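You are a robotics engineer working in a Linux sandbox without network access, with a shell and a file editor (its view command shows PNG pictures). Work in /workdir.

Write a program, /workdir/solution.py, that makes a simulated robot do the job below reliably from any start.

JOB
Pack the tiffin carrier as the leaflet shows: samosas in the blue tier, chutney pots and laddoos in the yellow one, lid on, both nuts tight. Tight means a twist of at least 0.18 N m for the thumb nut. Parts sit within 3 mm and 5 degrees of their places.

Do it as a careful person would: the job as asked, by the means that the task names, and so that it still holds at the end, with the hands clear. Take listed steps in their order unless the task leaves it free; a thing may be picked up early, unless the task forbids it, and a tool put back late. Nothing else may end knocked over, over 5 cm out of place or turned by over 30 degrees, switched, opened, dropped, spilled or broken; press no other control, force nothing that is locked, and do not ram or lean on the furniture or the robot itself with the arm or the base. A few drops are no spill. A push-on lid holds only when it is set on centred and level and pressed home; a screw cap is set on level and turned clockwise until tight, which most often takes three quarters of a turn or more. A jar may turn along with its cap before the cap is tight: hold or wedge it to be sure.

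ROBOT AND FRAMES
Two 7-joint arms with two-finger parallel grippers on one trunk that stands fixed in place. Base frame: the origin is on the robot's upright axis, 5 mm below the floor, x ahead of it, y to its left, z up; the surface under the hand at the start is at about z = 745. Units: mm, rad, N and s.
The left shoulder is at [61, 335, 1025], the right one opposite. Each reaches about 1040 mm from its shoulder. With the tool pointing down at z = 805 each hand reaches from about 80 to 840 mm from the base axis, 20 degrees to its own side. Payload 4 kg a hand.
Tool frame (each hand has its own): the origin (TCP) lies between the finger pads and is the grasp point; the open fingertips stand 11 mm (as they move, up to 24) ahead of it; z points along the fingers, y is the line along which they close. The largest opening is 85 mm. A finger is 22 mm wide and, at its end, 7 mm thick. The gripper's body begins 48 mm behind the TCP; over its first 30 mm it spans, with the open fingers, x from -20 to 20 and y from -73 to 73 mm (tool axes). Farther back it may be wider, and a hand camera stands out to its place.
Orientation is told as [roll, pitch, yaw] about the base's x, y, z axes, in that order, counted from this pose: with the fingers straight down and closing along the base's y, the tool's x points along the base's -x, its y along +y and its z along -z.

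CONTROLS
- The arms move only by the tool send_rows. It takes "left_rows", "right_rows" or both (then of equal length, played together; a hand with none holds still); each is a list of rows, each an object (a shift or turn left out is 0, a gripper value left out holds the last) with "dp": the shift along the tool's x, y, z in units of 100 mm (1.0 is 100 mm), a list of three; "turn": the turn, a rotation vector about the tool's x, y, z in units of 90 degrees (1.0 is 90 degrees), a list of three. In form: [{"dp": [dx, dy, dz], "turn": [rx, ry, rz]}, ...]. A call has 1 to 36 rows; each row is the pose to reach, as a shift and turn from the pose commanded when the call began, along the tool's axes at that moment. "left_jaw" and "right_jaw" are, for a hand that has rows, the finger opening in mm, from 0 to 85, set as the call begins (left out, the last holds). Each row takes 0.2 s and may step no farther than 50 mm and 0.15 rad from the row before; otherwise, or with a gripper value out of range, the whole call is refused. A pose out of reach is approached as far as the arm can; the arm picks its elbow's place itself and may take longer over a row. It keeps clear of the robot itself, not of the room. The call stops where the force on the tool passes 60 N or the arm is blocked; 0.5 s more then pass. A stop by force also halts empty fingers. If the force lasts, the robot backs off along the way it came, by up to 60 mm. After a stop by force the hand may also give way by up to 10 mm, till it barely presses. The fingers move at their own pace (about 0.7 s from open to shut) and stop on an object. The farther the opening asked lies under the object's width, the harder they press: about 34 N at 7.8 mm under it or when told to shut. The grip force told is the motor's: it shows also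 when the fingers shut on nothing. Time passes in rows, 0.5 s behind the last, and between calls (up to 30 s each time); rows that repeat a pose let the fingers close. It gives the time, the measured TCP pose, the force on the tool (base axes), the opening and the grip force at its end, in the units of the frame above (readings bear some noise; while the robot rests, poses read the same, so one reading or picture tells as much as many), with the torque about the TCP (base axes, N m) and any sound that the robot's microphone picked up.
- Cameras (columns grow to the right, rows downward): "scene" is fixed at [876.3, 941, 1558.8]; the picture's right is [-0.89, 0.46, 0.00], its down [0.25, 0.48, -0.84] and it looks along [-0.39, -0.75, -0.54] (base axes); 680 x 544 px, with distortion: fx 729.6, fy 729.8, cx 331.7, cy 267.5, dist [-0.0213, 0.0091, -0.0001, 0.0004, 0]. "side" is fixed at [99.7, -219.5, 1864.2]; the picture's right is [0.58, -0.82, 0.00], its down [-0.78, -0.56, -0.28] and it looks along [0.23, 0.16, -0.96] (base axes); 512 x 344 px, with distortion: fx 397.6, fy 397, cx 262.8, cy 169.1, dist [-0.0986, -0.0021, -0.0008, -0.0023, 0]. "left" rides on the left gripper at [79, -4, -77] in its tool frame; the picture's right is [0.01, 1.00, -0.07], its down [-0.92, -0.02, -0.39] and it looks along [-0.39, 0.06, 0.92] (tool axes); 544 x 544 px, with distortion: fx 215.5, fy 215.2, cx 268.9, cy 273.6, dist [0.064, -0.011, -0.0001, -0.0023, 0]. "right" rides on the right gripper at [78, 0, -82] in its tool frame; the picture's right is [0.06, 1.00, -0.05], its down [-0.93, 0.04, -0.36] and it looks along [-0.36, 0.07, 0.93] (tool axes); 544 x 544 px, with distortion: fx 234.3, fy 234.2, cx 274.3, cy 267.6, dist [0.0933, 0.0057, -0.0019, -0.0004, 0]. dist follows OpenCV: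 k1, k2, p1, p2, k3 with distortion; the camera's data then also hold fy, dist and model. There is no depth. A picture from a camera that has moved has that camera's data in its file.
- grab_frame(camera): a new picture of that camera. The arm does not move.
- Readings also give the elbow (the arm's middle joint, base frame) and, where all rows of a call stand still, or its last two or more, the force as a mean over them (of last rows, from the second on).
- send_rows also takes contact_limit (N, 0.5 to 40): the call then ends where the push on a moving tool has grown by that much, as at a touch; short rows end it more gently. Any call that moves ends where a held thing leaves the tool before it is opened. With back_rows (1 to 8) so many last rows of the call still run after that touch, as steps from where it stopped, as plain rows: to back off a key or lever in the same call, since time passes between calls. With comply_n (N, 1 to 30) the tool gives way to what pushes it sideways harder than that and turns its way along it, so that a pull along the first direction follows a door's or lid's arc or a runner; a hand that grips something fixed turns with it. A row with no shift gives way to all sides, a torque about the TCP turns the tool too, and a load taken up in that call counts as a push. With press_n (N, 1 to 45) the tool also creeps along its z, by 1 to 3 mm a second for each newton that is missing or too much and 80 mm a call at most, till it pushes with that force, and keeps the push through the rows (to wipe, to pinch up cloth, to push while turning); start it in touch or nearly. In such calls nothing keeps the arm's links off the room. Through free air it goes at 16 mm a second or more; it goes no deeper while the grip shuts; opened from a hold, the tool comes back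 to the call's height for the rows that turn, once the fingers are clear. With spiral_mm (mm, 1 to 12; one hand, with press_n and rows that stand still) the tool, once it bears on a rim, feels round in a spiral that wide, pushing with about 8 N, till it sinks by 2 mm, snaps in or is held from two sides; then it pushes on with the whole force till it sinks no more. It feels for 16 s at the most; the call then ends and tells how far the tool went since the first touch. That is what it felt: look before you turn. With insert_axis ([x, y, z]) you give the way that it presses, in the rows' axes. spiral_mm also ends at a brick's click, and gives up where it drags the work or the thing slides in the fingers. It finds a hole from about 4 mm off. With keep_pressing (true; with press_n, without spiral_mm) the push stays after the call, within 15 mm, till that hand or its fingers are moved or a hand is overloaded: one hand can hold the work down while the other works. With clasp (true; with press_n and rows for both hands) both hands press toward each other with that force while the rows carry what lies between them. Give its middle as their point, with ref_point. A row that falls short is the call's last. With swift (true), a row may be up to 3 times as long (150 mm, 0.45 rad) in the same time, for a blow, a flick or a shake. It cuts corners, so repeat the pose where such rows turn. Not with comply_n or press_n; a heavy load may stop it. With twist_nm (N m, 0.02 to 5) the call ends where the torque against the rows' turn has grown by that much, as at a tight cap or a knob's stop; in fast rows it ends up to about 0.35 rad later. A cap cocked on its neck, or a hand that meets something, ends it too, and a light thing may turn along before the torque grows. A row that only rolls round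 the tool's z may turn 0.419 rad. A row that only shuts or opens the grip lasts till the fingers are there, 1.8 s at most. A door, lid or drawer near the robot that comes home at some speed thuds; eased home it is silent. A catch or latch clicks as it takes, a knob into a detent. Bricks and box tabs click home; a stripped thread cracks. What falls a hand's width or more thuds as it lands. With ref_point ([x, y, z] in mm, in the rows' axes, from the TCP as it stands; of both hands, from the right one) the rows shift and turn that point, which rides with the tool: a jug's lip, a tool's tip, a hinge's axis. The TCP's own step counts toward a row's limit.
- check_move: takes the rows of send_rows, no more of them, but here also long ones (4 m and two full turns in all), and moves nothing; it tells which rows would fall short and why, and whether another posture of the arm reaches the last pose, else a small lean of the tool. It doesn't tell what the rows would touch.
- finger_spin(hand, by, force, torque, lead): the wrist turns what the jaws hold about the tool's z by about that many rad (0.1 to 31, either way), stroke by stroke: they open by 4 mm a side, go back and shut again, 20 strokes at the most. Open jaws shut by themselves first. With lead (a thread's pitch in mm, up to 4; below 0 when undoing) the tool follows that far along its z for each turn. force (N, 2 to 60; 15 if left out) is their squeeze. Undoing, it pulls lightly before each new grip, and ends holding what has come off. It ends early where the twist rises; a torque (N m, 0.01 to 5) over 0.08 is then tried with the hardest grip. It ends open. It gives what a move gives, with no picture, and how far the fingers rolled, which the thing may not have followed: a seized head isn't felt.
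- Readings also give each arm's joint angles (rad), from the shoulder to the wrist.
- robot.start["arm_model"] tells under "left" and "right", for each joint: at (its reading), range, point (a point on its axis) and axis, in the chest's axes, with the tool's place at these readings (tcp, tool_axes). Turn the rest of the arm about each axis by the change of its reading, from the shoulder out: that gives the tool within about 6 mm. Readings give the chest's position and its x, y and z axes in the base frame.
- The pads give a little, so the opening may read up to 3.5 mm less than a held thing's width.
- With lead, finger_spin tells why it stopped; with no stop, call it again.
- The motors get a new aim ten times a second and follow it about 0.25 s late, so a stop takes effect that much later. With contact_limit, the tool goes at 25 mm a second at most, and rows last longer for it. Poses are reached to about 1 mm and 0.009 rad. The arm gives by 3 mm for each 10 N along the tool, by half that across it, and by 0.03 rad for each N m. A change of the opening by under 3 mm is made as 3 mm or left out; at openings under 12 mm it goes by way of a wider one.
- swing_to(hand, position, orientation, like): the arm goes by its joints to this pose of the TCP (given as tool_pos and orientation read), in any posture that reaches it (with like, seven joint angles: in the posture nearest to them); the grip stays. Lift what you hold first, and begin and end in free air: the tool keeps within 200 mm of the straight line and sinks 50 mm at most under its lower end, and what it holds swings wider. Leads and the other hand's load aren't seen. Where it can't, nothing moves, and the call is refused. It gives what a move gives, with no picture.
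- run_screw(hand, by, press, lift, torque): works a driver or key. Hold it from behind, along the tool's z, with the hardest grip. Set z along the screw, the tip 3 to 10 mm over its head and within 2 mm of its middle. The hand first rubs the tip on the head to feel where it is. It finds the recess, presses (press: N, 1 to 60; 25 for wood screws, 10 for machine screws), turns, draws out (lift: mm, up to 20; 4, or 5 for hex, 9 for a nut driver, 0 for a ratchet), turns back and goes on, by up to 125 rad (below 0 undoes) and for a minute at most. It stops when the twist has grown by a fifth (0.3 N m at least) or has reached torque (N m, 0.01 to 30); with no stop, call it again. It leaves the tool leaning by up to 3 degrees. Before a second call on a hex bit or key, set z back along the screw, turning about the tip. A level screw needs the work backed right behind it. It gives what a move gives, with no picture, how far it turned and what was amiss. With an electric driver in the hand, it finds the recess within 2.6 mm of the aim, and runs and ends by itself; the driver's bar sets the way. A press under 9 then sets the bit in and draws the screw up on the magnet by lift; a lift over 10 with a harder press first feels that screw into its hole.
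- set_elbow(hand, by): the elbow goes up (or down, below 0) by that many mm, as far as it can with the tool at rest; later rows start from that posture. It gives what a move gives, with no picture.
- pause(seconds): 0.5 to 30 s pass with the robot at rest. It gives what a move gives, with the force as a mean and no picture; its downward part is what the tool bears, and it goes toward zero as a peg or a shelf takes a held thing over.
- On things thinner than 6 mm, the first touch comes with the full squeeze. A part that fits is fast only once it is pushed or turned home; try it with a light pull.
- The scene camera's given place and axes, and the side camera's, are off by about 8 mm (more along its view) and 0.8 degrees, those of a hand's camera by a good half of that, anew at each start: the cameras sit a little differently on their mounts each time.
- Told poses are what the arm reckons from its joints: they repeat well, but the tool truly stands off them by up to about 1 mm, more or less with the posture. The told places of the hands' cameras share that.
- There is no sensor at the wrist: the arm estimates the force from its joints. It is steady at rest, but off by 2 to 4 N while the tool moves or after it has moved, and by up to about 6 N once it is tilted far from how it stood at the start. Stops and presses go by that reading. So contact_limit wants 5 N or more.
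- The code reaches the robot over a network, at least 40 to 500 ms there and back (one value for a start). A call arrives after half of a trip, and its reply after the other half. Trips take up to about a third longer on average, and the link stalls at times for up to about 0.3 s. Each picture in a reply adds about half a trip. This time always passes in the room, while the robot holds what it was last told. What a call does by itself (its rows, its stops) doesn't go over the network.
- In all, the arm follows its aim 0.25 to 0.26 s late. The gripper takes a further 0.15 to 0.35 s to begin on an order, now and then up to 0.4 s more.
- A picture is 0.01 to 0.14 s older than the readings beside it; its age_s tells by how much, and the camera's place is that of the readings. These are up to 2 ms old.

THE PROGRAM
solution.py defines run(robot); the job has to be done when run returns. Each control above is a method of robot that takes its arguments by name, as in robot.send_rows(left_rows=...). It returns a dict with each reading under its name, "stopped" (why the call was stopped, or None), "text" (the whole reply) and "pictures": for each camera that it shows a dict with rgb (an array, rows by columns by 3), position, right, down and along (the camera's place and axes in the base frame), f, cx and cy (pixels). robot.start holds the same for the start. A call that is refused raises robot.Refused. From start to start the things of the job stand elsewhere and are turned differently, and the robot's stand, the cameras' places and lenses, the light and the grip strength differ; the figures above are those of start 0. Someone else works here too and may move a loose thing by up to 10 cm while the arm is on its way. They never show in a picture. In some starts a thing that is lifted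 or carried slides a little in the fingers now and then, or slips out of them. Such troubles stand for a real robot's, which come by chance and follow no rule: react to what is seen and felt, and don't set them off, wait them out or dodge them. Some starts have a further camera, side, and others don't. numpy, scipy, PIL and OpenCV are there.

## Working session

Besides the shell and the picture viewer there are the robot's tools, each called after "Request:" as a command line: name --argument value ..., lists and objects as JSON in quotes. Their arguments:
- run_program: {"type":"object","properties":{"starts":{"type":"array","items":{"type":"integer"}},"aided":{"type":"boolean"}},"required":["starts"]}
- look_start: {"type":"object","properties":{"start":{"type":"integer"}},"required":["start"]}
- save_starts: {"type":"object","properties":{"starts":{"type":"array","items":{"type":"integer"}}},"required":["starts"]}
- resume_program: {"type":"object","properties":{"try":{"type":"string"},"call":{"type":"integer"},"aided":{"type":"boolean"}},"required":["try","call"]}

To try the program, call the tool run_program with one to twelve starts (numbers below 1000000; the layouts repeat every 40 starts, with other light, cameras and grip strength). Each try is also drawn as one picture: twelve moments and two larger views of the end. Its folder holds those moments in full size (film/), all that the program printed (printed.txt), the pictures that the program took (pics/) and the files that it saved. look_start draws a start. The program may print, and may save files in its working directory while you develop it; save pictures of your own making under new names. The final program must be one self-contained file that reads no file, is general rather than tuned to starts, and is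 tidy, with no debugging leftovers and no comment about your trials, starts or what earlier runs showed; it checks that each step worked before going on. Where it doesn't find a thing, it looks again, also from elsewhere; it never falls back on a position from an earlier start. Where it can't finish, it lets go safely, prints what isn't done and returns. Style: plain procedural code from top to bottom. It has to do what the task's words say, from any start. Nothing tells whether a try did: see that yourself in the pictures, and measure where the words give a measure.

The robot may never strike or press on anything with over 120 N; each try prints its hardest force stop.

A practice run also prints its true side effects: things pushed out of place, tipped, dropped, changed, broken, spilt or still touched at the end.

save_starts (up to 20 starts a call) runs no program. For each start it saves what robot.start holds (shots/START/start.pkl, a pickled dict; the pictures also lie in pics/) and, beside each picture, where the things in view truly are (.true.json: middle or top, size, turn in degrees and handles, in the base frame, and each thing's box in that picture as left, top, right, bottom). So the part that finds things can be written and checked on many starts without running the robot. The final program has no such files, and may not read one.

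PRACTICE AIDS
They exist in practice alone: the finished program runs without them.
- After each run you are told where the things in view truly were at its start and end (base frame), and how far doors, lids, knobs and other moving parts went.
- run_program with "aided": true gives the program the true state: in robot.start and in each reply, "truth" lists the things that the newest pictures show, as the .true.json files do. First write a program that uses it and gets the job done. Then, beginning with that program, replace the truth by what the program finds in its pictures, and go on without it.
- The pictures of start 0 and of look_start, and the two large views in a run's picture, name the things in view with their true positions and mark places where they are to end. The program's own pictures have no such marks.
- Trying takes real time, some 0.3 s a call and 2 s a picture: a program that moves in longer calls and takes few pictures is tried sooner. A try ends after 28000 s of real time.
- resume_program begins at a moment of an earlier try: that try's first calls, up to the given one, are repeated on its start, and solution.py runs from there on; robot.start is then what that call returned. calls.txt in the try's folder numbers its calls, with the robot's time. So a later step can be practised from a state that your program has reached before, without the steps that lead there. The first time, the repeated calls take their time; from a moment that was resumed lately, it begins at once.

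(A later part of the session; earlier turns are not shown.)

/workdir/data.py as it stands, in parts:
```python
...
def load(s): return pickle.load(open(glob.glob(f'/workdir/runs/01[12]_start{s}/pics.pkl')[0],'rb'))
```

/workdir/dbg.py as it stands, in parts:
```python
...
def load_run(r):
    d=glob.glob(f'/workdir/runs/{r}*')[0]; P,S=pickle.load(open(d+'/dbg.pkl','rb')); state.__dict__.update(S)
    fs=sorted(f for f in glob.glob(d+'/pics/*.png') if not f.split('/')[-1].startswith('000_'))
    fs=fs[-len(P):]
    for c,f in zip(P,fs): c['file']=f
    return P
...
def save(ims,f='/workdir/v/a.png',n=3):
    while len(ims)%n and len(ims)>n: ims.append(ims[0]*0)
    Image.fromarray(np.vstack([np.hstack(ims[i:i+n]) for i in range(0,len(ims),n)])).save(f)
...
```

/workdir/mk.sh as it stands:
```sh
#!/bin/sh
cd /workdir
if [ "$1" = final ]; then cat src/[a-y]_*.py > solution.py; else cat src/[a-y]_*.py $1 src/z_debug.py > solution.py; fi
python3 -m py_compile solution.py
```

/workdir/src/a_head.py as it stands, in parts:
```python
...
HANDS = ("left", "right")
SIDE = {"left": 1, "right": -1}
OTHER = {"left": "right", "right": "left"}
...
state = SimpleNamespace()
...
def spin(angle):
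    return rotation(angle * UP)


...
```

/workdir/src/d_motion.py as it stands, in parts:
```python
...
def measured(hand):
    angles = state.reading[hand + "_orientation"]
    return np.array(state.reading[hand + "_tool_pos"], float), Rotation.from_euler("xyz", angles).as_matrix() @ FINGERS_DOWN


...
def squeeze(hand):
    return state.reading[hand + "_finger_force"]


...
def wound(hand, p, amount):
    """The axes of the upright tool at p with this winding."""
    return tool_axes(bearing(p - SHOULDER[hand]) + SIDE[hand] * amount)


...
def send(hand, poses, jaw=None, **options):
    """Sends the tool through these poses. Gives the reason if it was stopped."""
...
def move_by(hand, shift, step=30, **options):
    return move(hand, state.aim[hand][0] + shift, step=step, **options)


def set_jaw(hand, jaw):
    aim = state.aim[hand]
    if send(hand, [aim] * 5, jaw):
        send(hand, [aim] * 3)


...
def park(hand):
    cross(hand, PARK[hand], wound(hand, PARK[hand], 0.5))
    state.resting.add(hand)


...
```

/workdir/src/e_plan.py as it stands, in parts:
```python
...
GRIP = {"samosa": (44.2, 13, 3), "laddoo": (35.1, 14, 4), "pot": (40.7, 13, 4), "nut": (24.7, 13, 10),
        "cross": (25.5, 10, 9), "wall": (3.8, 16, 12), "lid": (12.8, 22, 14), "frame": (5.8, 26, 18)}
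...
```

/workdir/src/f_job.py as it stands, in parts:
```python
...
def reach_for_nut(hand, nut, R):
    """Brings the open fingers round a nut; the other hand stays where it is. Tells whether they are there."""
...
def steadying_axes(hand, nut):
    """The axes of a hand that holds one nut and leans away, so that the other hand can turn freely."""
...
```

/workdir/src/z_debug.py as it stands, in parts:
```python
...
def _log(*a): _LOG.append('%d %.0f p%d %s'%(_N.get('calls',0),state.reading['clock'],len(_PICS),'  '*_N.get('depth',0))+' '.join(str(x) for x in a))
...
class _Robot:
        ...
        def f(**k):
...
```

```bash
cd /workdir; cut -c1-260 runs/021_start1/log.txt | grep -vE '^$|settle|contact_limit' | sed -e "s/'hand': '[a-z]*', 'lead': 1, //; s/  */ /g"
```

```text
6 1292 p1 steady True
12 1304 p2 reach True
13 1304 p3 TRUE [583.0, -36.0, 811.0] -87.0 [(867.0, -88.0, 0), (867.0, -18.0, 0), (867.0, 18.0, 0)]
14 1304 p3 . r {'by': 12.5, 'force': 15} [587.1, -126.9, 878.5] F [-0.4, -0.5, -0.1] T 0.12 w 38.5 0.1 fingers rolled: 12.497 strokes: 5
15 1354 p4 TRUE [583.0, -37.0, 811.0] -87.0 [(867.0, -88.0, 0), (867.0, -18.0, 0), (865.0, 20.0, 0)]
17 1355 p4 . r {'by': 12.5, 'force': 15} [585.2, -127.4, 879.0] F [0.2, -1.2, -0.9] T 0.11 w 38.5 0.1 fingers rolled: 12.497 strokes: 5
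18 1416 p5 TRUE [582.0, -37.0, 811.0] -88.0 [(867.0, -88.0, 0), (867.0, -19.0, 0), (863.0, 23.0, 0)]
28 1447 p6 steady False
36 1462 p7 reach True
37 1462 p7 . l {'by': 12.5, 'force': 15} [579.1, 53.0, 878.5] F [-0.8, -0.8, -1.6] T 0.17 w 38.5 0.1 fingers rolled: 12.497 strokes: 5
38 1512 p8 TRUE [582.0, -37.0, 811.0] -88.0 [(867.0, -88.0, 0), (865.0, -17.0, 0), (863.0, 22.0, 0)]
40 1513 p8 . l {'by': 12.5, 'force': 15} [578.8, 52.9, 877.7] F [-0.1, -1.1, 0.6] T 0.18 w 38.5 0.1 fingers rolled: 12.497 strokes: 5
41 1574 p9 TRUE [582.0, -37.0, 811.0] -88.0 [(867.0, -89.0, 0), (863.0, -14.0, 0), (863.0, 22.0, 0)]
43 1575 p9 . l {'by': 12.5, 'force': 15} [578.9, 52.7, 878.7] F [-1.6, -1.6, -1.8] T 0.07 w 38.5 0.0 fingers rolled: 12.497 strokes: 5
44 1635 p10 TRUE [582.0, -37.0, 811.0] -88.0 [(867.0, -89.0, 0), (861.0, -11.0, 0), (863.0, 22.0, 0)]
46 1636 p10 . l {'by': 12.5, 'force': 15} [579.1, 53.8, 878.9] F [-1.3, -0.7, -1.0] T 0.06 w 38.5 0.0 fingers rolled: 12.497 strokes: 5
47 1696 p11 TRUE [582.0, -37.0, 811.0] -88.0 [(867.0, -89.0, 1), (859.0, -8.0, 0), (863.0, 22.0, 0)]
49 1697 p11 . l {'by': 12.5, 'force': 15} [575.2, 48.8, 879.9] F [-0.4, -1.3, 0.1] T 0.16 w 38.5 0.1 fingers rolled: 8.552 strokes: 7
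50 1760 p12 TRUE [528.0, 130.0, 811.0] 119.0 [(867.0, 119.0, 2), (858.0, -138.0, 0), (863.0, -130.0, 0)]
52 1761 p12 . l {'by': 12.5, 'force': 15} [577.0, 50.7, 881.0] F [0.2, -1.6, -1.0] T 0.09 w 38.8 0.1 fingers rolled: 9.425 strokes: 6
53 1821 p13 TRUE [668.0, 25.0, 811.0] -15.0 [(867.0, -15.0, 2), (858.0, 45.0, 0), (863.0, 96.0, 0)]
62 1847 p14 steady False
65 1853 p15 reach False
66 1853 p15 . r {'by': 12.5, 'force': 15} [587.2, -125.9, 930.1] F [0.0, 0.3, -1.0] T 0.13 w 0.0 53.7 fingers rolled: 0.0 strokes: 0 stopped: the jaws are shut, and hold nothing
67 1856 p16 TRUE [668.0, 25.0, 811.0] -15.0 [(867.0, -15.0, 2), (858.0, 45.0, 0), (863.0, 96.0, 0)]
69 1857 p16 . r {'by': 3, 'force': 15, 'torque': 0.12} [587.0, -126.2, 879.6] F [0.4, 1.3, 0.2] T 0.17 w 0.0 53.8 fingers rolled: 0.0 strokes: 0 stopped: the jaws are shut, and hold nothing
70 1859 p17 TRUE [668.0, 25.0, 811.0] -15.0 [(867.0, -15.0, 2), (858.0, 45.0, 0), (863.0, 96.0, 0)]
72 1861 p17 . r {'by': 3, 'force': 15, 'torque': 0.2} [587.0, -126.1, 880.6] F [0.4, 1.1, -0.4] T 0.13 w 0.0 53.0 fingers rolled: 0.0 strokes: 0 stopped: the jaws are shut, and hold nothing
73 1863 p18 TRUE [668.0, 25.0, 811.0] -15.0 [(867.0, -15.0, 2), (858.0, 45.0, 0), (863.0, 96.0, 0)]
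75 1864 p18 . r {'by': 3, 'force': 15, 'torque': 0.3} [587.1, -126.0, 879.7] F [-0.3, 0.4, -0.8] T 0.11 w 0.0 53.6 fingers rolled: 0.0 strokes: 0 stopped: the jaws are shut, and hold nothing
76 1866 p19 TRUE [668.0, 25.0, 811.0] -15.0 [(867.0, -15.0, 2), (858.0, 45.0, 0), (863.0, 96.0, 0)]
78 1867 p19 . r {'by': 3, 'force': 15, 'torque': 0.3} [586.9, -125.9, 880.8] F [0.0, 0.4, -0.9] T 0.18 w 0.0 53.8 fingers rolled: 0.0 strokes: 0 stopped: the jaws are shut, and hold nothing
79 1869 p20 TRUE [668.0, 25.0, 811.0] -15.0 [(867.0, -15.0, 2), (858.0, 45.0, 0), (863.0, 96.0, 0)]
81 1870 p20 . r {'by': 3, 'force': 15, 'torque': 0.4} [587.1, -126.0, 879.6] F [1.1, -0.2, -0.3] T 0.1 w 0.0 53.3 fingers rolled: 0.0 strokes: 0 stopped: the jaws are shut, and hold nothing
82 1872 p21 TRUE [668.0, 25.0, 811.0] -15.0 [(867.0, -15.0, 2), (858.0, 45.0, 0), (863.0, 96.0, 0)]
91 1900 p22 steady False
94 1906 p23 reach False
95 1906 p23 . l {'by': 1.5, 'force': 15, 'torque': 0.12} [577.8, 53.6, 929.9] F [0.5, -0.6, -2.1] T 0.15 w 0.0 59.2 fingers rolled: 0.0 strokes: 0 stopped: the jaws are shut, and hold nothing
96 1908 p24 TRUE [668.0, 25.0, 811.0] -15.0 [(867.0, -15.0, 2), (858.0, 45.0, 0), (863.0, 96.0, 0)]
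98 1910 p24 . l {'by': 1.5, 'force': 15, 'torque': 0.2} [575.9, 53.8, 890.5] F [0.1, -1.1, -0.9] T 0.12 w 0.0 59.0 fingers rolled: 0.0 strokes: 0 stopped: the jaws are shut, and hold nothing
99 1912 p25 TRUE [668.0, 25.0, 811.0] -15.0 [(867.0, -15.0, 2), (858.0, 46.0, 0), (863.0, 96.0, 0)]
101 1913 p25 . l {'by': 1.5, 'force': 15, 'torque': 0.3} [574.6, 53.9, 890.5] F [-0.7, -1.9, -0.5] T 0.1 w 0.0 59.2 fingers rolled: 0.0 strokes: 0 stopped: the jaws are shut, and hold nothing
102 1915 p26 TRUE [668.0, 25.0, 811.0] -15.0 [(867.0, -15.0, 2), (858.0, 47.0, 0), (863.0, 97.0, 0)]
104 1916 p26 . l {'by': 1.5, 'force': 15, 'torque': 0.3} [572.6, 54.9, 891.0] F [0.2, -1.5, 0.9] T 0.04 w 12.9 0.2 fingers rolled: 1.501 strokes: 2
105 1924 p27 TRUE [668.0, 25.0, 811.0] -15.0 [(867.0, -15.0, 2), (858.0, 47.0, 0), (863.0, 97.0, 0)]
107 1925 p27 . l {'by': 1.5, 'force': 15, 'torque': 0.4} [573.5, 53.7, 890.7] F [-0.3, -0.4, -0.7] T 0.11 w 0.0 54.3 fingers rolled: 0.0 strokes: 0 stopped: the jaws are shut, and hold nothing
108 1927 p28 TRUE [665.0, 26.0, 811.0] -15.0 [(867.0, -16.0, 2), (858.0, 47.0, 0), (863.0, 96.0, 0)]
110 1928 p28 . l {'by': 1.5, 'force': 15, 'torque': 0.5} [571.7, 54.7, 889.3] F [0.8, -1.2, -1.4] T 0.11 w 0.0 54.0 fingers rolled: 0.0 strokes: 0 stopped: the jaws are shut, and hold nothing
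111 1930 p29 TRUE [665.0, 26.0, 811.0] -15.0 [(867.0, -16.0, 2), (858.0, 47.0, 0), (863.0, 96.0, 0)]
113 1932 p29 . l {'by': 1.5, 'force': 15, 'torque': 0.6} [570.2, 55.4, 889.4] F [1.2, -1.5, -1.0] T 0.05 w 0.0 53.9 fingers rolled: 0.0 strokes: 0 stopped: the jaws are shut, and hold nothing
114 1934 p30 TRUE [665.0, 26.0, 811.0] -15.0 [(867.0, -16.0, 2), (858.0, 47.0, 0), (863.0, 96.0, 0)]
116 1935 p30 . l {'by': 1.5, 'force': 15, 'torque': 0.7} [569.0, 55.6, 889.4] F [0.2, -1.4, 0.3] T 0.06 w 0.0 54.3 fingers rolled: 0.0 strokes: 0 stopped: the jaws are shut, and hold nothing
117 1937 p31 TRUE [665.0, 26.0, 811.0] -15.0 [(867.0, -16.0, 2), (858.0, 47.0, 0), (863.0, 96.0, 0)]
119 1938 p31 . l {'by': 1.5, 'force': 15, 'torque': 0.85} [567.5, 56.0, 889.2] F [0.0, -1.2, 0.1] T 0.05 w 0.0 54.1 fingers rolled: 0.0 strokes: 0 stopped: the jaws are shut, and hold nothing
120 1940 p32 TRUE [665.0, 26.0, 811.0] -15.0 [(867.0, -16.0, 2), (858.0, 47.0, 0), (863.0, 97.0, 0)]
122 1941 p32 . l {'by': 1.5, 'force': 15, 'torque': 1.0} [566.2, 56.4, 889.2] F [-0.2, -0.8, -1.1] T 0.06 w 0.0 54.2 fingers rolled: 0.0 strokes: 0 stopped: the jaws are shut, and hold nothing
123 1943 p33 TRUE [665.0, 26.0, 811.0] -15.0 [(867.0, -16.0, 2), (858.0, 47.0, 0), (863.0, 97.0, 0)]
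```

```bash
cd /workdir && ls runs/021_start1/pics | grep png | tr '\n' ' ' | cut -c1-900; echo; ls runs/020_start1/pics | grep png | tr '\n' ' '; cat dbg.py
```

```text
1001_right.png 1002_scene.png 1005_right.png 1006_scene.png 1009_right.png 1010_scene.png 1013_right.png 1014_scene.png 1017_right.png 1018_scene.png 1021_right.png 1022_scene.png 1031_right.png 1034_left.png 1036_left.png 1037_scene.png 1040_left.png 1041_scene.png 1044_left.png 1045_scene.png 1048_left.png 1049_scene.png 1052_left.png 1053_scene.png 1056_left.png 1057_scene.png 1060_left.png 1061_scene.png 1064_left.png 1065_scene.png 1068_left.png 1069_scene.png 1072_left.png 1073_scene.png 928_left.png 933_right.png 937_right.png 938_scene.png 940_right.png 941_scene.png 944_right.png 945_scene.png 955_right.png 958_left.png 966_left.png 967_scene.png 970_left.png 971_scene.png 974_left.png 975_scene.png 978_left.png 979_scene.png 982_left.png 983_scene.png 986_left.png 987_scene.png 996_left.png 999_right.png 

925_left.png 930_right.png 934_right.png 937_right.png 940_right.png 944_right.png 947_right.png 950_right.png 952_right.png 954_right.png 956_right.png 959_right.png 961_right.png 963_right.png 965_right.png from dev import *
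import dev
from PIL import Image
def load_run(r):
    d=glob.glob(f'/workdir/runs/{r}*')[0]; P,S=pickle.load(open(d+'/dbg.pkl','rb')); state.__dict__.update(S)
    fs=sorted(f for f in glob.glob(d+'/pics/*.png') if not f.split('/')[-1].startswith('000_'))
    fs=fs[-len(P):]
    for c,f in zip(P,fs): c['file']=f
    return P
def getpic(P,i,setstate=True):
    c=P[i-1]; c['rgb']=np.array(Image.open(c['file']).convert('RGB'))
    if setstate: state.things,state.held,state.stack=pickle.loads(c['things'])
    return mk(c)
def true_things(c):
    out=[]
    for q in c['truth']:
        k=NAMES.get(q['name'])
        if k:
            p=np.array([*q['centre'][:2],q['foot_top_z'][0]],float); y=np.radians(q['yaw'])
            if k=='samosa': y+=np.pi/2; p-=5.65*state.scale*heading(y)
            out.append(make_thing(k,p,spin(y)))
    return out
def save(ims,f='/workdir/v/a.png',n=3):
    while len(ims)%n and len(ims)>n: ims.append(ims[0]*0)
    Image.fromarray(np.vstack([np.hstack(ims[i:i+n]) for i in range(0,len(ims),n)])).save(f)
np.set_printoptions(precision=2,suppress=True,linewidth=200)
```

```bash
cd /workdir && python3 - <<'E'
from PIL import Image
import numpy as np
d='runs/021_start1/pics/'
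ims=[Image.open(d+f).convert('RGB').crop(b).resize((560,480),Image.LANCZOS) for f,b in (('928_left.png',(130,200,410,440)),('955_right.png',(130,200,410,440)),('996_left.png',(130,200,410,440)),('1034_left.png',(130,200,410,440)))]
Image.fromarray(np.vstack([np.hstack(ims[:2]),np.hstack(ims[2:])])).save('v/a.png')
E
```

```text
(no output)
```

View /workdir/v/a.png

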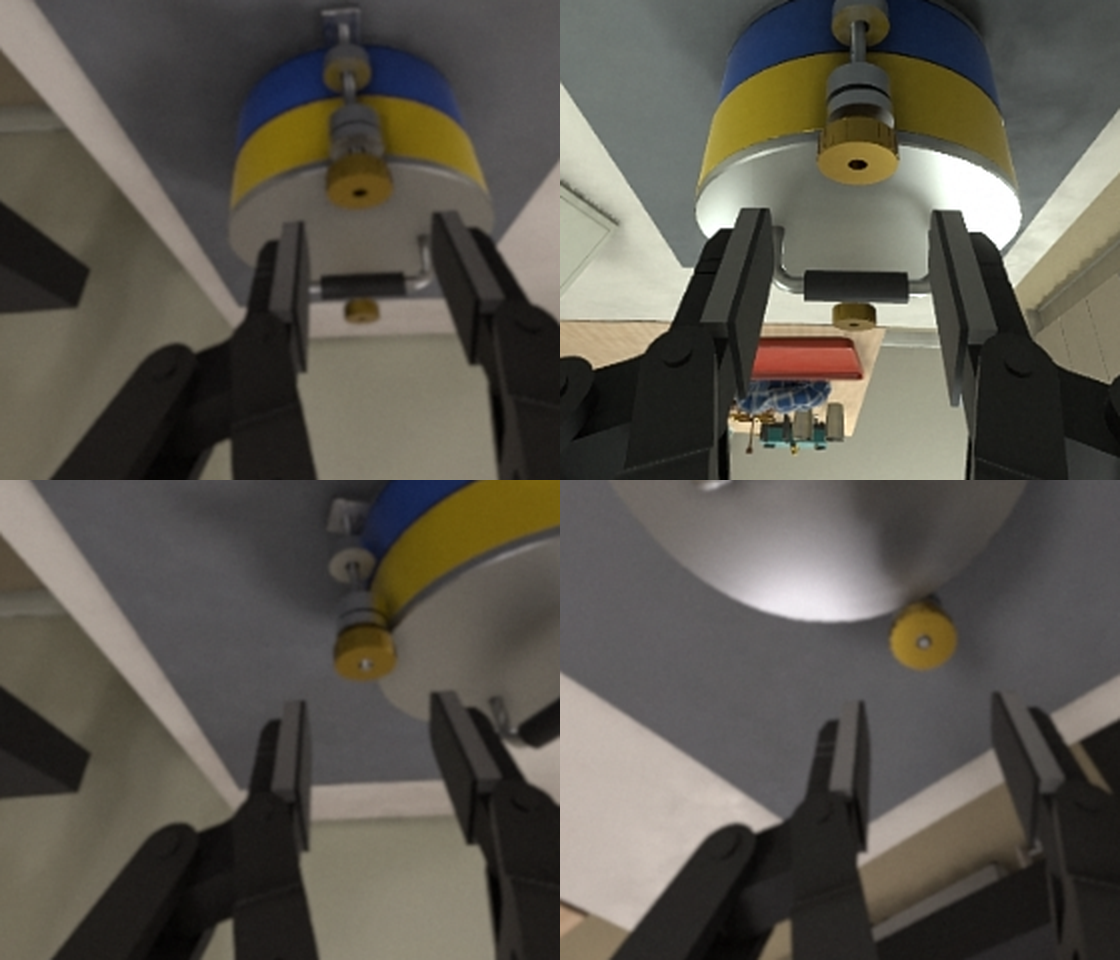

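```bash
cd /workdir && grep -n finger_spin runs/021_start1/calls.txt | head -7; sed -n 905,915p runs/021_start1/calls.txt; python3 - <<'E'
import pickle,sys
sys.path.insert(0,'.')
from dbg import *
for r,ii in (('020',(6,7,11,12)),('021',(10,11,12))):
    P=load_run(r)
    for i in ii:
        print(r,i,[{k:v for k,v in q.items() if k not in('box','name')} for q in P[i-1]['truth'] if 'lid' in q['name'] or 'yellow' in q['name']])
E
```

```text
879:879 1354.1 s finger_spin
883:883 1415.6 s finger_spin
904:904 1512.0 s finger_spin
908:908 1573.5 s finger_spin
912:912 1635.1 s finger_spin
916:916 1696.2 s finger_spin
920:920 1759.5 s finger_spin
905 1512.1 s grab_frame
906 1512.2 s grab_frame
907 1513.2 s send_rows
908 1573.5 s finger_spin
909 1573.5 s grab_frame
910 1573.7 s grab_frame
911 1574.7 s send_rows
912 1635.1 s finger_spin
913 1635.2 s grab_frame
914 1635.3 s grab_frame
915 1636.3 s send_rows
020 6 [{'centre': [583.0, -37.0, 826.0], 'size': [203.0, 158.0, 41.0], 'yaw': -87.0, 'tilt': 0, 'foot_top_z': [805.0, 847.0]}, {'centre': [583.0, -37.0, 867.0], 'size': [203.0, 158.0, 40.0], 'yaw': -87.0, 'tilt': 0, 'foot_top_z': [847.0, 887.0]}]
020 7 [{'centre': [583.0, -37.0, 826.0], 'size': [203.0, 158.0, 41.0], 'yaw': -86.0, 'tilt': 0, 'foot_top_z': [805.0, 847.0]}, {'centre': [583.0, -38.0, 870.0], 'size': [203.0, 158.0, 40.0], 'yaw': -86.0, 'tilt': 2, 'foot_top_z': [846.0, 894.0]}]
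020 11 [{'centre': [582.0, -35.0, 827.0], 'size': [203.0, 158.0, 41.0], 'yaw': -87.0, 'tilt': 0, 'foot_top_z': [805.0, 848.0]}, {'centre': [581.0, -35.0, 870.0], 'size': [203.0, 158.0, 40.0], 'yaw': -87.0, 'tilt': 2, 'foot_top_z': [846.0, 894.0]}]
020 12 [{'centre': [580.0, -36.0, 826.0], 'size': [203.0, 158.0, 41.0], 'yaw': -90.0, 'tilt': 0, 'foot_top_z': [805.0, 847.0]}, {'centre': [580.0, -38.0, 874.0], 'size': [203.0, 158.0, 40.0], 'yaw': -90.0, 'tilt': 5, 'foot_top_z': [843.0, 904.0]}]
021 10 [{'centre': [582.0, -38.0, 826.0], 'size': [203.0, 158.0, 41.0], 'yaw': -88.0, 'tilt': 0, 'foot_top_z': [805.0, 847.0]}, {'centre': [582.0, -37.0, 867.0], 'size': [203.0, 158.0, 40.0], 'yaw': -89.0, 'tilt': 0, 'foot_top_z': [846.0, 888.0]}]
021 11 [{'centre': [582.0, -38.0, 826.0], 'size': [203.0, 158.0, 41.0], 'yaw': -88.0, 'tilt': 1, 'foot_top_z': [803.0, 850.0]}, {'centre': [582.0, -36.0, 867.0], 'size': [203.0, 158.0, 40.0], 'yaw': -89.0, 'tilt': 1, 'foot_top_z': [844.0, 890.0]}]
021 12 [{'centre': [527.0, 131.0, 826.0], 'size': [203.0, 158.0, 41.0], 'yaw': 119.0, 'tilt': 2, 'foot_top_z': [802.0, 850.0]}, {'centre': [529.0, 130.0, 867.0], 'size': [203.0, 158.0, 40.0], 'yaw': 119.0, 'tilt': 2, 'foot_top_z': [843.0, 891.0]}]
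```

```bash
cd /workdir && cat > x/nut2.py <<'E'

def resume(robot,f):
    import pickle
    s=pickle.load(open('/workdir/runs/'+f,'rb')); s=s[1] if isinstance(s,tuple) else s
    state.__dict__.update(s); state.robot=robot; state.reading=robot.start
    state.aim = {hand: measured(hand) for hand in HANDS}
_agree=agreement
def agreement(*a,**k): return 1
def show(h,*pre):
    tr=state.robot.grab_frame(camera=h)['truth']; f=[q for q in tr if 'frame' in q['name']][0]; Rf=spin(np.radians(f['yaw']))
    _log(*pre,'yaw',f['yaw'],'nuts',[(q['centre'][2],q['yaw']-f['yaw']) for q in tr if 'nut' in q['name']],[q['foot_top_z'] for q in tr if q['name'] in ('blue tier','yellow tier','tiffin lid')],
      *[((np.array(q['centre'])-f['centre'])@Rf)[:2].round() for q in tr if q['name'] in ('samosa','laddoo')])
def setup(hand,nuts):
    o=OTHER[hand]
    for h in HANDS:
        state.aim[h]=measured(h); set_jaw(h,40); move_by(h,-30*state.aim[h][1][:,2],step=8)
    for h in HANDS: park(h)
    R=steadying_axes(o,nuts[o]); assert reach_for_nut(o,nuts[o],R)
    set_jaw(o,GRIP['nut'][0]*state.scale+2)
    assert reach_for_nut(hand,nuts[hand],wound(hand,nuts[hand].p,3.0+SIDE[hand]*2.3))
def roll(hand,a,step=0.4,**k):
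    p,R=state.aim[hand]; n=int(np.ceil(abs(a)/step))
    return send(hand,[(p,spin(-a*min(i,n)/n)@R) for i in range(1,n+2)],**k)
def stroke(hand,a,fine=0):
    w=GRIP['nut'][0]*state.scale; home=state.aim[hand]
    set_jaw(hand,w-4)
    if fine:
        for i in range(fine):
            roll(hand,a/fine,0.1); T=state.reading[hand+'_torque'][2]; F=state.reading[hand+'_wrist_force']; F2=state.reading[OTHER[hand]+'_wrist_force']
            show(hand,hand[0],'T',T,'sq',squeeze(hand),F2)
    else: roll(hand,a); show(hand,hand[0],'T',state.reading[hand+'_torque'][2])
    set_jaw(hand,w+8); roll(hand,-a)
def run(robot):
    resume(robot,'019_start1/dbg.pkl'); state.setbacks=0
    nuts=dict(zip(HANDS,sorted((t for t in state.things if t.kind=='nut'),key=lambda t:-t.p[1])))
    setup('left',nuts)
    for k in range(3): stroke('left',4.19)
    setup('right',nuts)
    for k in range(3): stroke('right',4.19)
    for k in range(2): stroke('right',4.2,10)
    setup('left',nuts)
    for k in range(2): stroke('left',4.2,10)
E
./mk.sh x/nut2.py
```

```text
(no output)
```

Request:
resume_program --try "021_start1" --call 911 --aided true

```text
start 1: the program ran to its end; ended at 1912 s after 179 calls; force stops 0; side effects: tiffin nut is still touched; picture: runs/022_start1/film.png
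truly, at the start (base frame, mm): tiffin frame middle [645.0, -99.0, 811.0], turned -85.0 degrees; blue tier middle [700.0, -450.0, 777.0], turned -176.0 degrees; yellow tier middle [670.0, 224.0, 777.0], turned -4.0 degrees; samosa middle [466.0, 78.0, 767.0], turned -121.0 degrees; samosa middle [487.0, -37.0, 767.0], turned -140.0 degrees; samosa middle [471.0, -124.0, 767.0], turned 28.0 degrees; samosa middle [470.0, -216.0, 767.0], turned -141.0 degrees; chutney pot middle [554.0, 135.0, 772.0], turned -83.0 degrees; laddoo middle [526.0, 326.0, 765.0], turned 171.0 degrees; chutney pot middle [431.0, 180.0, 772.0], turned -36.0 degrees; laddoo middle [428.0, 276.0, 772.0], turned -144.0 degrees; tiffin lid middle [478.0, -338.0, 776.0], turned -159.0 degrees; thumb nut middle [527.0, 48.0, 763.0], turned 72.0 degrees; thumb nut middle [751.0, -81.0, 763.0], turned -89.0 degrees; grey pastry board middle [591.0, -88.0, 752.0], turned -90.0 degrees
truly, at the end (base frame, mm): tiffin frame middle [582.0, -15.0, 811.0], turned -114.0 degrees; blue tier middle [582.0, -15.0, 785.0], turned -114.0 degrees; yellow tier middle [582.0, -16.0, 826.0], turned -114.0 degrees; tiffin lid middle [582.0, -15.0, 867.0], turned -114.0 degrees; thumb nut middle [619.0, 67.0, 861.0], turned -86.0 degrees; thumb nut middle [546.0, -97.0, 860.0], turned 74.0 degrees; grey pastry board middle [591.0, -88.0, 752.0], turned -90.0 degrees; tiffin carrier leaflet middle [939.0, 24.0, 872.0], turned -76.0 degrees
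cpu 1 {'settle': 6}
```

```bash
cd /workdir; cut -c1-260 runs/022_start1/log.txt | grep -vE '^$|settle|contact_limit' | sed -e "s/\.0\([],) ]\)/\1/g; s/  */ /g; s/^[0-9]* [0-9]* p[0-9]* //"
```

```text
l T 0.07 yaw -88 nuts [(862, 196), (863, 110)] [[764, 805], [805, 847], [846, 888]]
l T 0.14 yaw -87 nuts [(861, -43), (863, 109)] [[764, 805], [805, 847], [846, 888]]
l T 0.08 yaw -88 nuts [(861, 78), (863, 110)] [[764, 805], [805, 847], [846, 888]]
r T 0.2 yaw -87 nuts [(861, 78), (862, 231)] [[764, 805], [805, 847], [846, 888]]
r T 0.1 yaw -87 nuts [(861, 78), (861, -8)] [[764, 805], [805, 847], [846, 888]]
r T 0.16 yaw -87 nuts [(861, 78), (861, 113)] [[764, 805], [805, 847], [846, 888]]
r T 0.25 sq 28.5 [-0.4, -1, -0.3] yaw -88 nuts [(861, 78), (861, 90)] [[764, 805], [805, 847], [846, 888]]
r T 0.11 sq 28.2 [-0.4, -0.9, -0.3] yaw -87 nuts [(861, 78), (861, 65)] [[764, 805], [805, 847], [846, 888]]
r T 0.21 sq 29.1 [-0.4, -1, -0.3] yaw -87 nuts [(861, 78), (860, 41)] [[764, 805], [805, 847], [846, 888]]
r T 0.27 sq 28.2 [-0.4, -1, -0.3] yaw -87 nuts [(861, 78), (860, 17)] [[764, 805], [805, 847], [846, 888]]
r T 0.1 sq 28.6 [-0.4, -0.9, -0.3] yaw -87 nuts [(861, 78), (860, -7)] [[764, 805], [805, 847], [846, 888]]
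r T 0.23 sq 28.6 [-0.4, -1, -0.3] yaw -86 nuts [(861, 78), (860, -32)] [[764, 805], [805, 847], [846, 888]]
r T 0.06 sq 29.5 [-0.4, -1, -0.3] yaw -86 nuts [(861, 78), (860, -56)] [[764, 805], [805, 847], [847, 887]]
r T 0.17 sq 28.1 [-0.4, -1, -0.2] yaw -86 nuts [(861, 78), (860, -80)] [[764, 805], [805, 847], [847, 887]]
r T 0.09 sq 28.3 [-0.4, -1, -0.2] yaw -87 nuts [(861, 78), (860, 257)] [[764, 805], [805, 847], [847, 887]]
r T 0.06 sq 28.5 [-0.3, -1.1, -0.2] yaw -87 nuts [(861, 78), (860, 233)] [[764, 805], [805, 847], [847, 888]]
r T 0.3 sq 34.7 [0.1, -0.9, -0.3] yaw -87 nuts [(861, 78), (860, 210)] [[764, 805], [805, 847], [847, 888]]
r T 0.34 sq 37.3 [1.3, -0.4, -0.2] yaw -87 nuts [(861, 77), (860, 192)] [[764, 805], [805, 847], [847, 888]]
r T 0.23 sq 35.1 [1.3, -0.9, 0] yaw -87 nuts [(861, 77), (860, 191)] [[764, 805], [805, 847], [847, 888]]
r T 0.17 sq 36.6 [1.3, -1.1, -0.1] yaw -88 nuts [(861, 78), (860, 191)] [[764, 805], [805, 847], [847, 888]]
r T 0.47 sq 38.7 [2, -1.8, -0.3] yaw -88 nuts [(861, 77), (860, 190)] [[764, 805], [805, 847], [847, 888]]
r T 0.36 sq 37.7 [1.9, -1.4, -0.5] yaw -89 nuts [(861, 78), (860, 190)] [[764, 805], [805, 847], [847, 888]]
r T 0.37 sq 34.5 [1.5, -0.2, -0.1] yaw -89 nuts [(861, 77), (860, 188)] [[764, 805], [805, 847], [847, 888]]
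r T 0.09 sq 36.7 [-0.5, -1.4, -0.2] yaw -89 nuts [(861, 76), (860, 188)] [[764, 805], [805, 847], [847, 888]]
r T 0.16 sq 27.7 [0, -1.8, 0] yaw -89 nuts [(861, 75), (860, 187)] [[764, 805], [805, 847], [847, 888]]
. r {} [587.2, -126.8, 879.8] F [-0.9, -3.4, -0.9] T 0.21 w 20.3 1 stopped in row 5 (right hand): the held thing left the tool; the commanded pose is now the measured one
r T 0.21 sq 1 [-0.3, -2, -0.2] yaw -89 nuts [(861, 75), (860, 188)] [[764, 805], [805, 847], [847, 888]]
l T 0.18 sq 19.6 [1.5, -0.8, -0.9] yaw -102 nuts [(861, 56), (860, 188)] [[764, 805], [805, 847], [847, 888]]
. l {} [577.5, 52.9, 880.3] F [-2.1, -0.1, -1.8] T 0.11 w 20.3 1 stopped in row 6 (left hand): the held thing left the tool; the commanded pose is now the measured one
l T 0.11 sq 1 [1.1, -0.6, -0.8] yaw -105 nuts [(861, 43), (860, 188)] [[764, 805], [805, 847], [847, 888]]
l T 0.11 sq 0.5 [1.2, -0.4, -0.7] yaw -107 nuts [(861, 43), (860, 188)] [[764, 805], [805, 847], [847, 888]]
l T 0.13 sq 0 [1.2, -0.6, -0.9] yaw -109 nuts [(861, 44), (860, 188)] [[764, 805], [805, 847], [847, 888]]
l T 0.09 sq 0.4 [1.1, -0.4, -0.7] yaw -111 nuts [(861, 43), (860, 187)] [[764, 805], [805, 847], [847, 888]]
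l T 0.14 sq 0.5 [1.1, -0.6, -0.8] yaw -113 nuts [(861, 45), (860, 188)] [[764, 805], [805, 847], [847, 888]]
l T 0.05 sq 0.1 [1.8, -0.1, -0.5] yaw -114 nuts [(861, 48), (860, 188)] [[764, 805], [805, 847], [847, 888]]
l T 0.02 sq 0 [1.6, -0.2, -0.3] yaw -114 nuts [(861, 48), (860, 188)] [[764, 805], [805, 847], [847, 888]]
l T 0.15 sq 0.1 [1.5, 0, -0.4] yaw -114 nuts [(861, 48), (860, 187)] [[764, 805], [805, 847], [847, 888]]
l T 0.19 sq 0.1 [1.6, -0.2, -0.3] yaw -114 nuts [(861, 48), (860, 187)] [[764, 805], [805, 847], [847, 888]]
l T 0.08 sq 0 [1.8, -1.2, -0.1] yaw -114 nuts [(861, 30), (860, 188)] [[764, 805], [805, 847], [847, 888]]
l T 0.02 sq 0.1 [1.8, -0.9, -0.3] yaw -114 nuts [(861, 30), (860, 188)] [[764, 805], [805, 847], [847, 888]]
l T 0.17 sq 0.1 [1.8, -1, -0.4] yaw -114 nuts [(861, 30), (860, 188)] [[764, 805], [805, 847], [847, 888]]
l T 0.09 sq 0.1 [1.9, -1.1, -0.5] yaw -114 nuts [(861, 30), (860, 188)] [[764, 805], [805, 847], [847, 888]]
l T 0.19 sq 0.1 [1.9, -0.9, -0.3] yaw -114 nuts [(861, 30), (860, 188)] [[764, 805], [805, 847], [847, 888]]
l T 0.07 sq 0.1 [1.8, -0.9, -0.2] yaw -114 nuts [(861, 30), (860, 188)] [[764, 805], [805, 847], [847, 888]]
l T 0.01 sq 0 [1.9, -1.1, -0.2] yaw -114 nuts [(861, 30), (860, 188)] [[764, 805], [805, 847], [847, 888]]
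l T 0.06 sq 0 [2, -0.9, -0.2] yaw -114 nuts [(861, 30), (860, 188)] [[764, 805], [805, 847], [847, 888]]
l T 0.1 sq 0 [1.9, -1, -0.3] yaw -114 nuts [(861, 30), (860, 188)] [[764, 805], [805, 847], [847, 888]]
l T 0.07 sq 0 [2.1, -1, -0.2] yaw -114 nuts [(861, 30), (860, 188)] [[764, 805], [805, 847], [847, 888]]
```

```bash
cd /workdir && grep -E "860.0, 233.0|860.0, 210.0" runs/022_start1/log.txt | cut -c1-60; sed -n 1000,1010p runs/022_start1/calls.txt
```

```text
90 1776 p20 r T 0.06 sq 28.5 [-0.3, -1.1, -0.2] yaw -87.0 nu
95 1788 p21 r T 0.3 sq 34.7 [0.1, -0.9, -0.3] yaw -87.0 nuts
1000 1776.2 s send_rows
1001 1776.2 s grab_frame
1002 1779.0 s send_rows
1003 1783.6 s send_rows
1004 1785.8 s send_rows
1005 1787.5 s send_rows
1006 1787.6 s grab_frame
1007 1789.4 s send_rows
1008 1789.5 s grab_frame
1009 1791.3 s send_rows
1010 1791.3 s grab_frame
```

```bash
cd /workdir && python3 - <<'E'
s=open('x/nut2.py').read()
s=s[:s.index('def run(robot)')].replace("set_jaw(o,GRIP['nut'][0]*state.scale+2)","set_jaw(o,GRIP['nut'][0]*state.scale-4)")
open('x/nutlib.py','w').write(s)
E
cat x/nutlib.py > x/nut3.py; cat >> x/nut3.py <<'E'
def torque(hand,n):
    T=[]
    for i in range(n): send(hand,[state.aim[hand]]); T.append(state.reading[hand+'_torque'][2])
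    return np.array(T)
def run(robot):
    resume(robot,'019_start1/dbg.pkl'); state.setbacks=0
    nuts=dict(zip(HANDS,sorted((t for t in state.things if t.kind=='nut'),key=lambda t:-t.p[1])))
    setup('left',nuts); h='left'; w=GRIP['nut'][0]*state.scale
    _log((torque(h,12)*100).round()); _log([robot.pause(seconds=3)[h+'_torque'] for i in range(5)]); _log(robot.pause(seconds=1)['text'])
    set_jaw(h,w-4); roll(h,3.5,twist_nm=0.2); show(h); set_jaw(h,w+8); roll(h,-3.5)
    set_jaw(h,0); n=0
    for k in range(30):
        roll(h,0.1); T=torque(h,6); show(h,(T*100).round(),'%.2f'%T.mean(),squeeze(h),state.reading['right_wrist_force'])
        n+=T.mean()>0.5
        if n>3: break
    set_jaw(h,w+8); show(h)
E
./mk.sh x/nut3.py
```

```text
(no output)
```

Request:
resume_program --try "022_start1" --call 1003 --aided true

```text
start 1: the program ran to its end; ended at 2042 s after 282 calls; force stops 0; side effects: tiffin nut is still touched; picture: runs/023_start1/film.png
truly, at the start (base frame, mm): tiffin frame middle [645.0, -99.0, 811.0], turned -85.0 degrees; blue tier middle [700.0, -450.0, 777.0], turned -176.0 degrees; yellow tier middle [670.0, 224.0, 777.0], turned -4.0 degrees; samosa middle [466.0, 78.0, 767.0], turned -121.0 degrees; samosa middle [487.0, -37.0, 767.0], turned -140.0 degrees; samosa middle [471.0, -124.0, 767.0], turned 28.0 degrees; samosa middle [470.0, -216.0, 767.0], turned -141.0 degrees; chutney pot middle [554.0, 135.0, 772.0], turned -83.0 degrees; laddoo middle [526.0, 326.0, 765.0], turned 171.0 degrees; chutney pot middle [431.0, 180.0, 772.0], turned -36.0 degrees; laddoo middle [428.0, 276.0, 772.0], turned -144.0 degrees; tiffin lid middle [478.0, -338.0, 776.0], turned -159.0 degrees; thumb nut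 middle [527.0, 48.0, 763.0], turned 72.0 degrees; thumb nut middle [751.0, -81.0, 763.0], turned -89.0 degrees; grey pastry board middle [591.0, -88.0, 752.0], turned -90.0 degrees
truly, at the end (base frame, mm): tiffin frame middle [584.0, -38.0, 811.0], turned -88.0 degrees; blue tier middle [583.0, -38.0, 785.0], turned -88.0 degrees; yellow tier middle [584.0, -39.0, 826.0], turned -88.0 degrees; tiffin lid middle [584.0, -38.0, 867.0], turned -88.0 degrees; thumb nut middle [580.0, 52.0, 860.0], turned 32.0 degrees; thumb nut middle [587.0, -128.0, 860.0], turned 141.0 degrees; grey pastry board middle [591.0, -88.0, 752.0], turned -90.0 degrees; tiffin carrier leaflet middle [939.0, 24.0, 872.0], turned -76.0 degrees
cpu 1 {'settle': 2}
```

```bash
cd /workdir; cut -c1-260 runs/023_start1/log.txt | grep -vE '^$|settle|contact_limit|seconds' | sed -e "s/\.0\([],) ]\)/\1/g; s/  */ /g; s/^[0-9]* [0-9]* p[0-9]* //"
```

```text
[27. 27. 26. 25. 26. 27. 26. 26. 26. 26. 27. 27.]
[[0.26, -0.13, 0.26], [0.27, -0.13, 0.26], [0.26, -0.12, 0.26], [0.27, -0.13, 0.26], [0.27, -0.14, 0.26]]
clock: 1855.8
left_tool_pos: [578.3, 53.4, 880.5]
left_orientation: [0, 0.002, -1.469]
left_wrist_force: [-0.1, -1.5, 0.3]
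left_mean force: [-0.11, -1.49, 0.3]
left_torque: [0.27, -0.13, 0.27]
left_grip_width: 39.9
left_finger_force: 0.0
left_joint angles: [0.948, 0.97, 1.037, 1.22, -0.808, 1.368, -1.649]
left_elbow: [271.7, 51.1, 1257.9]
right_tool_pos: [587.7, -133.2, 878]
right_orientation: [0.005, -0.449, 1.622]
right_wrist_force: [0.8, 0, 0.8]
right_mean force: [0.84, 0.15, 0.85]
right_torque: [0.01, 0.15, 0.25]
right_grip_width: 26.2
right_finger_force: 35.0
right_joint angles: [-0.124, 0.784, -0.426, 1.435, -0.187, 0.927, -1.588]
right_elbow: [351.9, -373, 1325.1]
chest position: [-0.1, 0, 1024.8]
chest axes: [[1, 0, 0], [0, 1, 0], [0, 0, 1]]
. l {'twist_nm': 0.2} [578.4, 50.2, 879.9] F [-1.2, -5.1, -1.5] T 0.21 w 25.5 28.1 
yaw -87 nuts [(860, 237), (860, 232)] [[764, 805], [805, 847], [847, 887]]
[-1. 1. 0. -1. 0. -2.] -0.01 73.5 [0.6, 2, -0.4] yaw -87 nuts [(860, 231), (860, 232)] [[764, 805], [805, 847], [847, 887]]
[9. 9. 7. 8. 8. 9.] 0.08 73.4 [-0.2, 1.7, 0.3] yaw -87 nuts [(860, 226), (860, 232)] [[764, 805], [805, 847], [847, 887]]
[12. 8. 7. 12. 5. 7.] 0.09 74.1 [-0.3, 0.7, 0.1] yaw -87 nuts [(860, 220), (860, 232)] [[764, 805], [805, 847], [847, 887]]
[2. 8. 5. 7. 5. 6.] 0.06 73.5 [0.3, 2.1, -0.3] yaw -87 nuts [(860, 214), (860, 232)] [[764, 805], [805, 847], [847, 887]]
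[14. 6. 14. 6. 12. 13.] 0.11 73.7 [0.6, 2.1, -0.1] yaw -87 nuts [(860, 208), (860, 231)] [[764, 805], [805, 847], [847, 887]]
[ 6. 10. 4. 14. 5. 15.] 0.09 73.4 [0.5, 2.9, -0.2] yaw -87 nuts [(860, 202), (860, 231)] [[764, 805], [805, 847], [847, 887]]
[22. 27. 9. 11. 21. 22.] 0.19 73.9 [0.3, 1.5, -0.3] yaw -87 nuts [(860, 196), (860, 231)] [[764, 805], [805, 847], [847, 887]]
[28. 29. 25. 9. 20. 18.] 0.21 73.8 [0, 3.4, -0.3] yaw -87 nuts [(860, 190), (860, 231)] [[764, 805], [805, 847], [847, 887]]
[20. 18. 16. 10. 19. 13.] 0.16 73.8 [-0.2, 1.9, -0.3] yaw -87 nuts [(860, 185), (860, 231)] [[764, 805], [805, 847], [847, 887]]
[33. 16. 32. 15. 31. 19.] 0.24 73.9 [-0.4, 2.1, -0.2] yaw -87 nuts [(860, 179), (860, 230)] [[764, 805], [805, 847], [847, 887]]
[24. 32. 14. 29. 16. 22.] 0.23 73.8 [0, 2.9, -0.1] yaw -87 nuts [(860, 173), (860, 230)] [[764, 805], [805, 847], [847, 887]]
[29. 23. 23. 21. 13. 10.] 0.20 74.3 [-0.8, 2.1, 0.1] yaw -87 nuts [(860, 167), (860, 230)] [[764, 805], [805, 847], [847, 887]]
[38. 39. 33. 22. 17. 33.] 0.30 73.8 [-0.4, 3, 0.2] yaw -87 nuts [(860, 162), (860, 230)] [[764, 805], [805, 847], [847, 887]]
[32. 24. 34. 29. 22. 15.] 0.26 73.7 [-1.2, 2, 0.1] yaw -87 nuts [(860, 156), (860, 230)] [[764, 805], [805, 847], [847, 887]]
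[35. 39. 34. 22. 39. 20.] 0.32 73.8 [-1.7, 2.2, 0.3] yaw -87 nuts [(860, 150), (860, 229)] [[764, 805], [805, 847], [847, 887]]
[54. 46. 52. 41. 35. 22.] 0.42 73.2 [-2.1, 2.1, 0.4] yaw -87 nuts [(860, 145), (860, 229)] [[764, 805], [805, 847], [847, 887]]
[45. 39. 33. 32. 27. 40.] 0.36 73.9 [-1.3, 2.6, 0.5] yaw -87 nuts [(860, 140), (860, 229)] [[764, 805], [805, 847], [847, 887]]
[19. 19. 24. 17. 17. 15.] 0.19 74 [-1.9, 1.8, 0.5] yaw -87 nuts [(860, 139), (860, 229)] [[764, 805], [805, 847], [847, 887]]
[35. 11. 27. 14. 16. 12.] 0.19 74.3 [-0.9, 1.5, 0.6] yaw -88 nuts [(860, 140), (860, 230)] [[764, 805], [805, 847], [847, 887]]
[ 7. -22. 7. -7. 7. 3.] -0.01 73.9 [-0.3, 2.1, 0.6] yaw -88 nuts [(860, 140), (860, 230)] [[764, 805], [805, 847], [847, 887]]
[19. 18. 14. 14. 11. 7.] 0.14 73.5 [-0.1, 0.2, -0.1] yaw -88 nuts [(860, 139), (860, 229)] [[764, 805], [805, 847], [847, 887]]
[44. 42. 39. 29. 24. 18.] 0.33 73.8 [-0.6, 0.3, 0.1] yaw -88 nuts [(860, 136), (860, 229)] [[764, 805], [805, 847], [847, 887]]
[56. 43. 31. 45. 30. 31.] 0.39 73.7 [-0.9, 0.5, 0.4] yaw -88 nuts [(860, 131), (860, 229)] [[764, 805], [805, 847], [847, 887]]
[37. 52. 40. 23. 21. 36.] 0.35 73.5 [-2.7, -0.4, 0.9] yaw -88 nuts [(860, 126), (860, 229)] [[764, 805], [805, 847], [847, 887]]
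[53. 37. 30. 32. 41. 41.] 0.39 74 [-1.7, -1.4, 0.3] yaw -88 nuts [(860, 121), (860, 229)] [[764, 805], [805, 847], [847, 887]]
[52. 59. 32. 25. 23. 33.] 0.37 74 [-0.2, -3, 0.4] yaw -88 nuts [(860, 120), (860, 229)] [[764, 805], [805, 847], [846, 887]]
[30. 20. 29. 7. 24. 18.] 0.21 73.7 [-0.5, -4.2, 0.4] yaw -88 nuts [(860, 120), (860, 229)] [[764, 805], [805, 847], [846, 887]]
[ 12. -6. -4. 6. -10. -13.] -0.03 73.7 [1, -3.5, 0.6] yaw -88 nuts [(860, 121), (860, 229)] [[764, 805], [805, 847], [846, 887]]
[ 19. 3. 18. -14. 10. -15.] 0.03 73.6 [2, -2.2, 0.4] yaw -87 nuts [(860, 120), (860, 229)] [[764, 805], [805, 847], [846, 887]]
[50. 38. 36. 15. 23. 31.] 0.32 73.7 [-2.1, -2.6, 0.4] yaw -88 nuts [(860, 120), (860, 229)] [[764, 805], [805, 847], [846, 887]]
yaw -88 nuts [(860, 120), (860, 229)] [[764, 805], [805, 847], [846, 887]]
```

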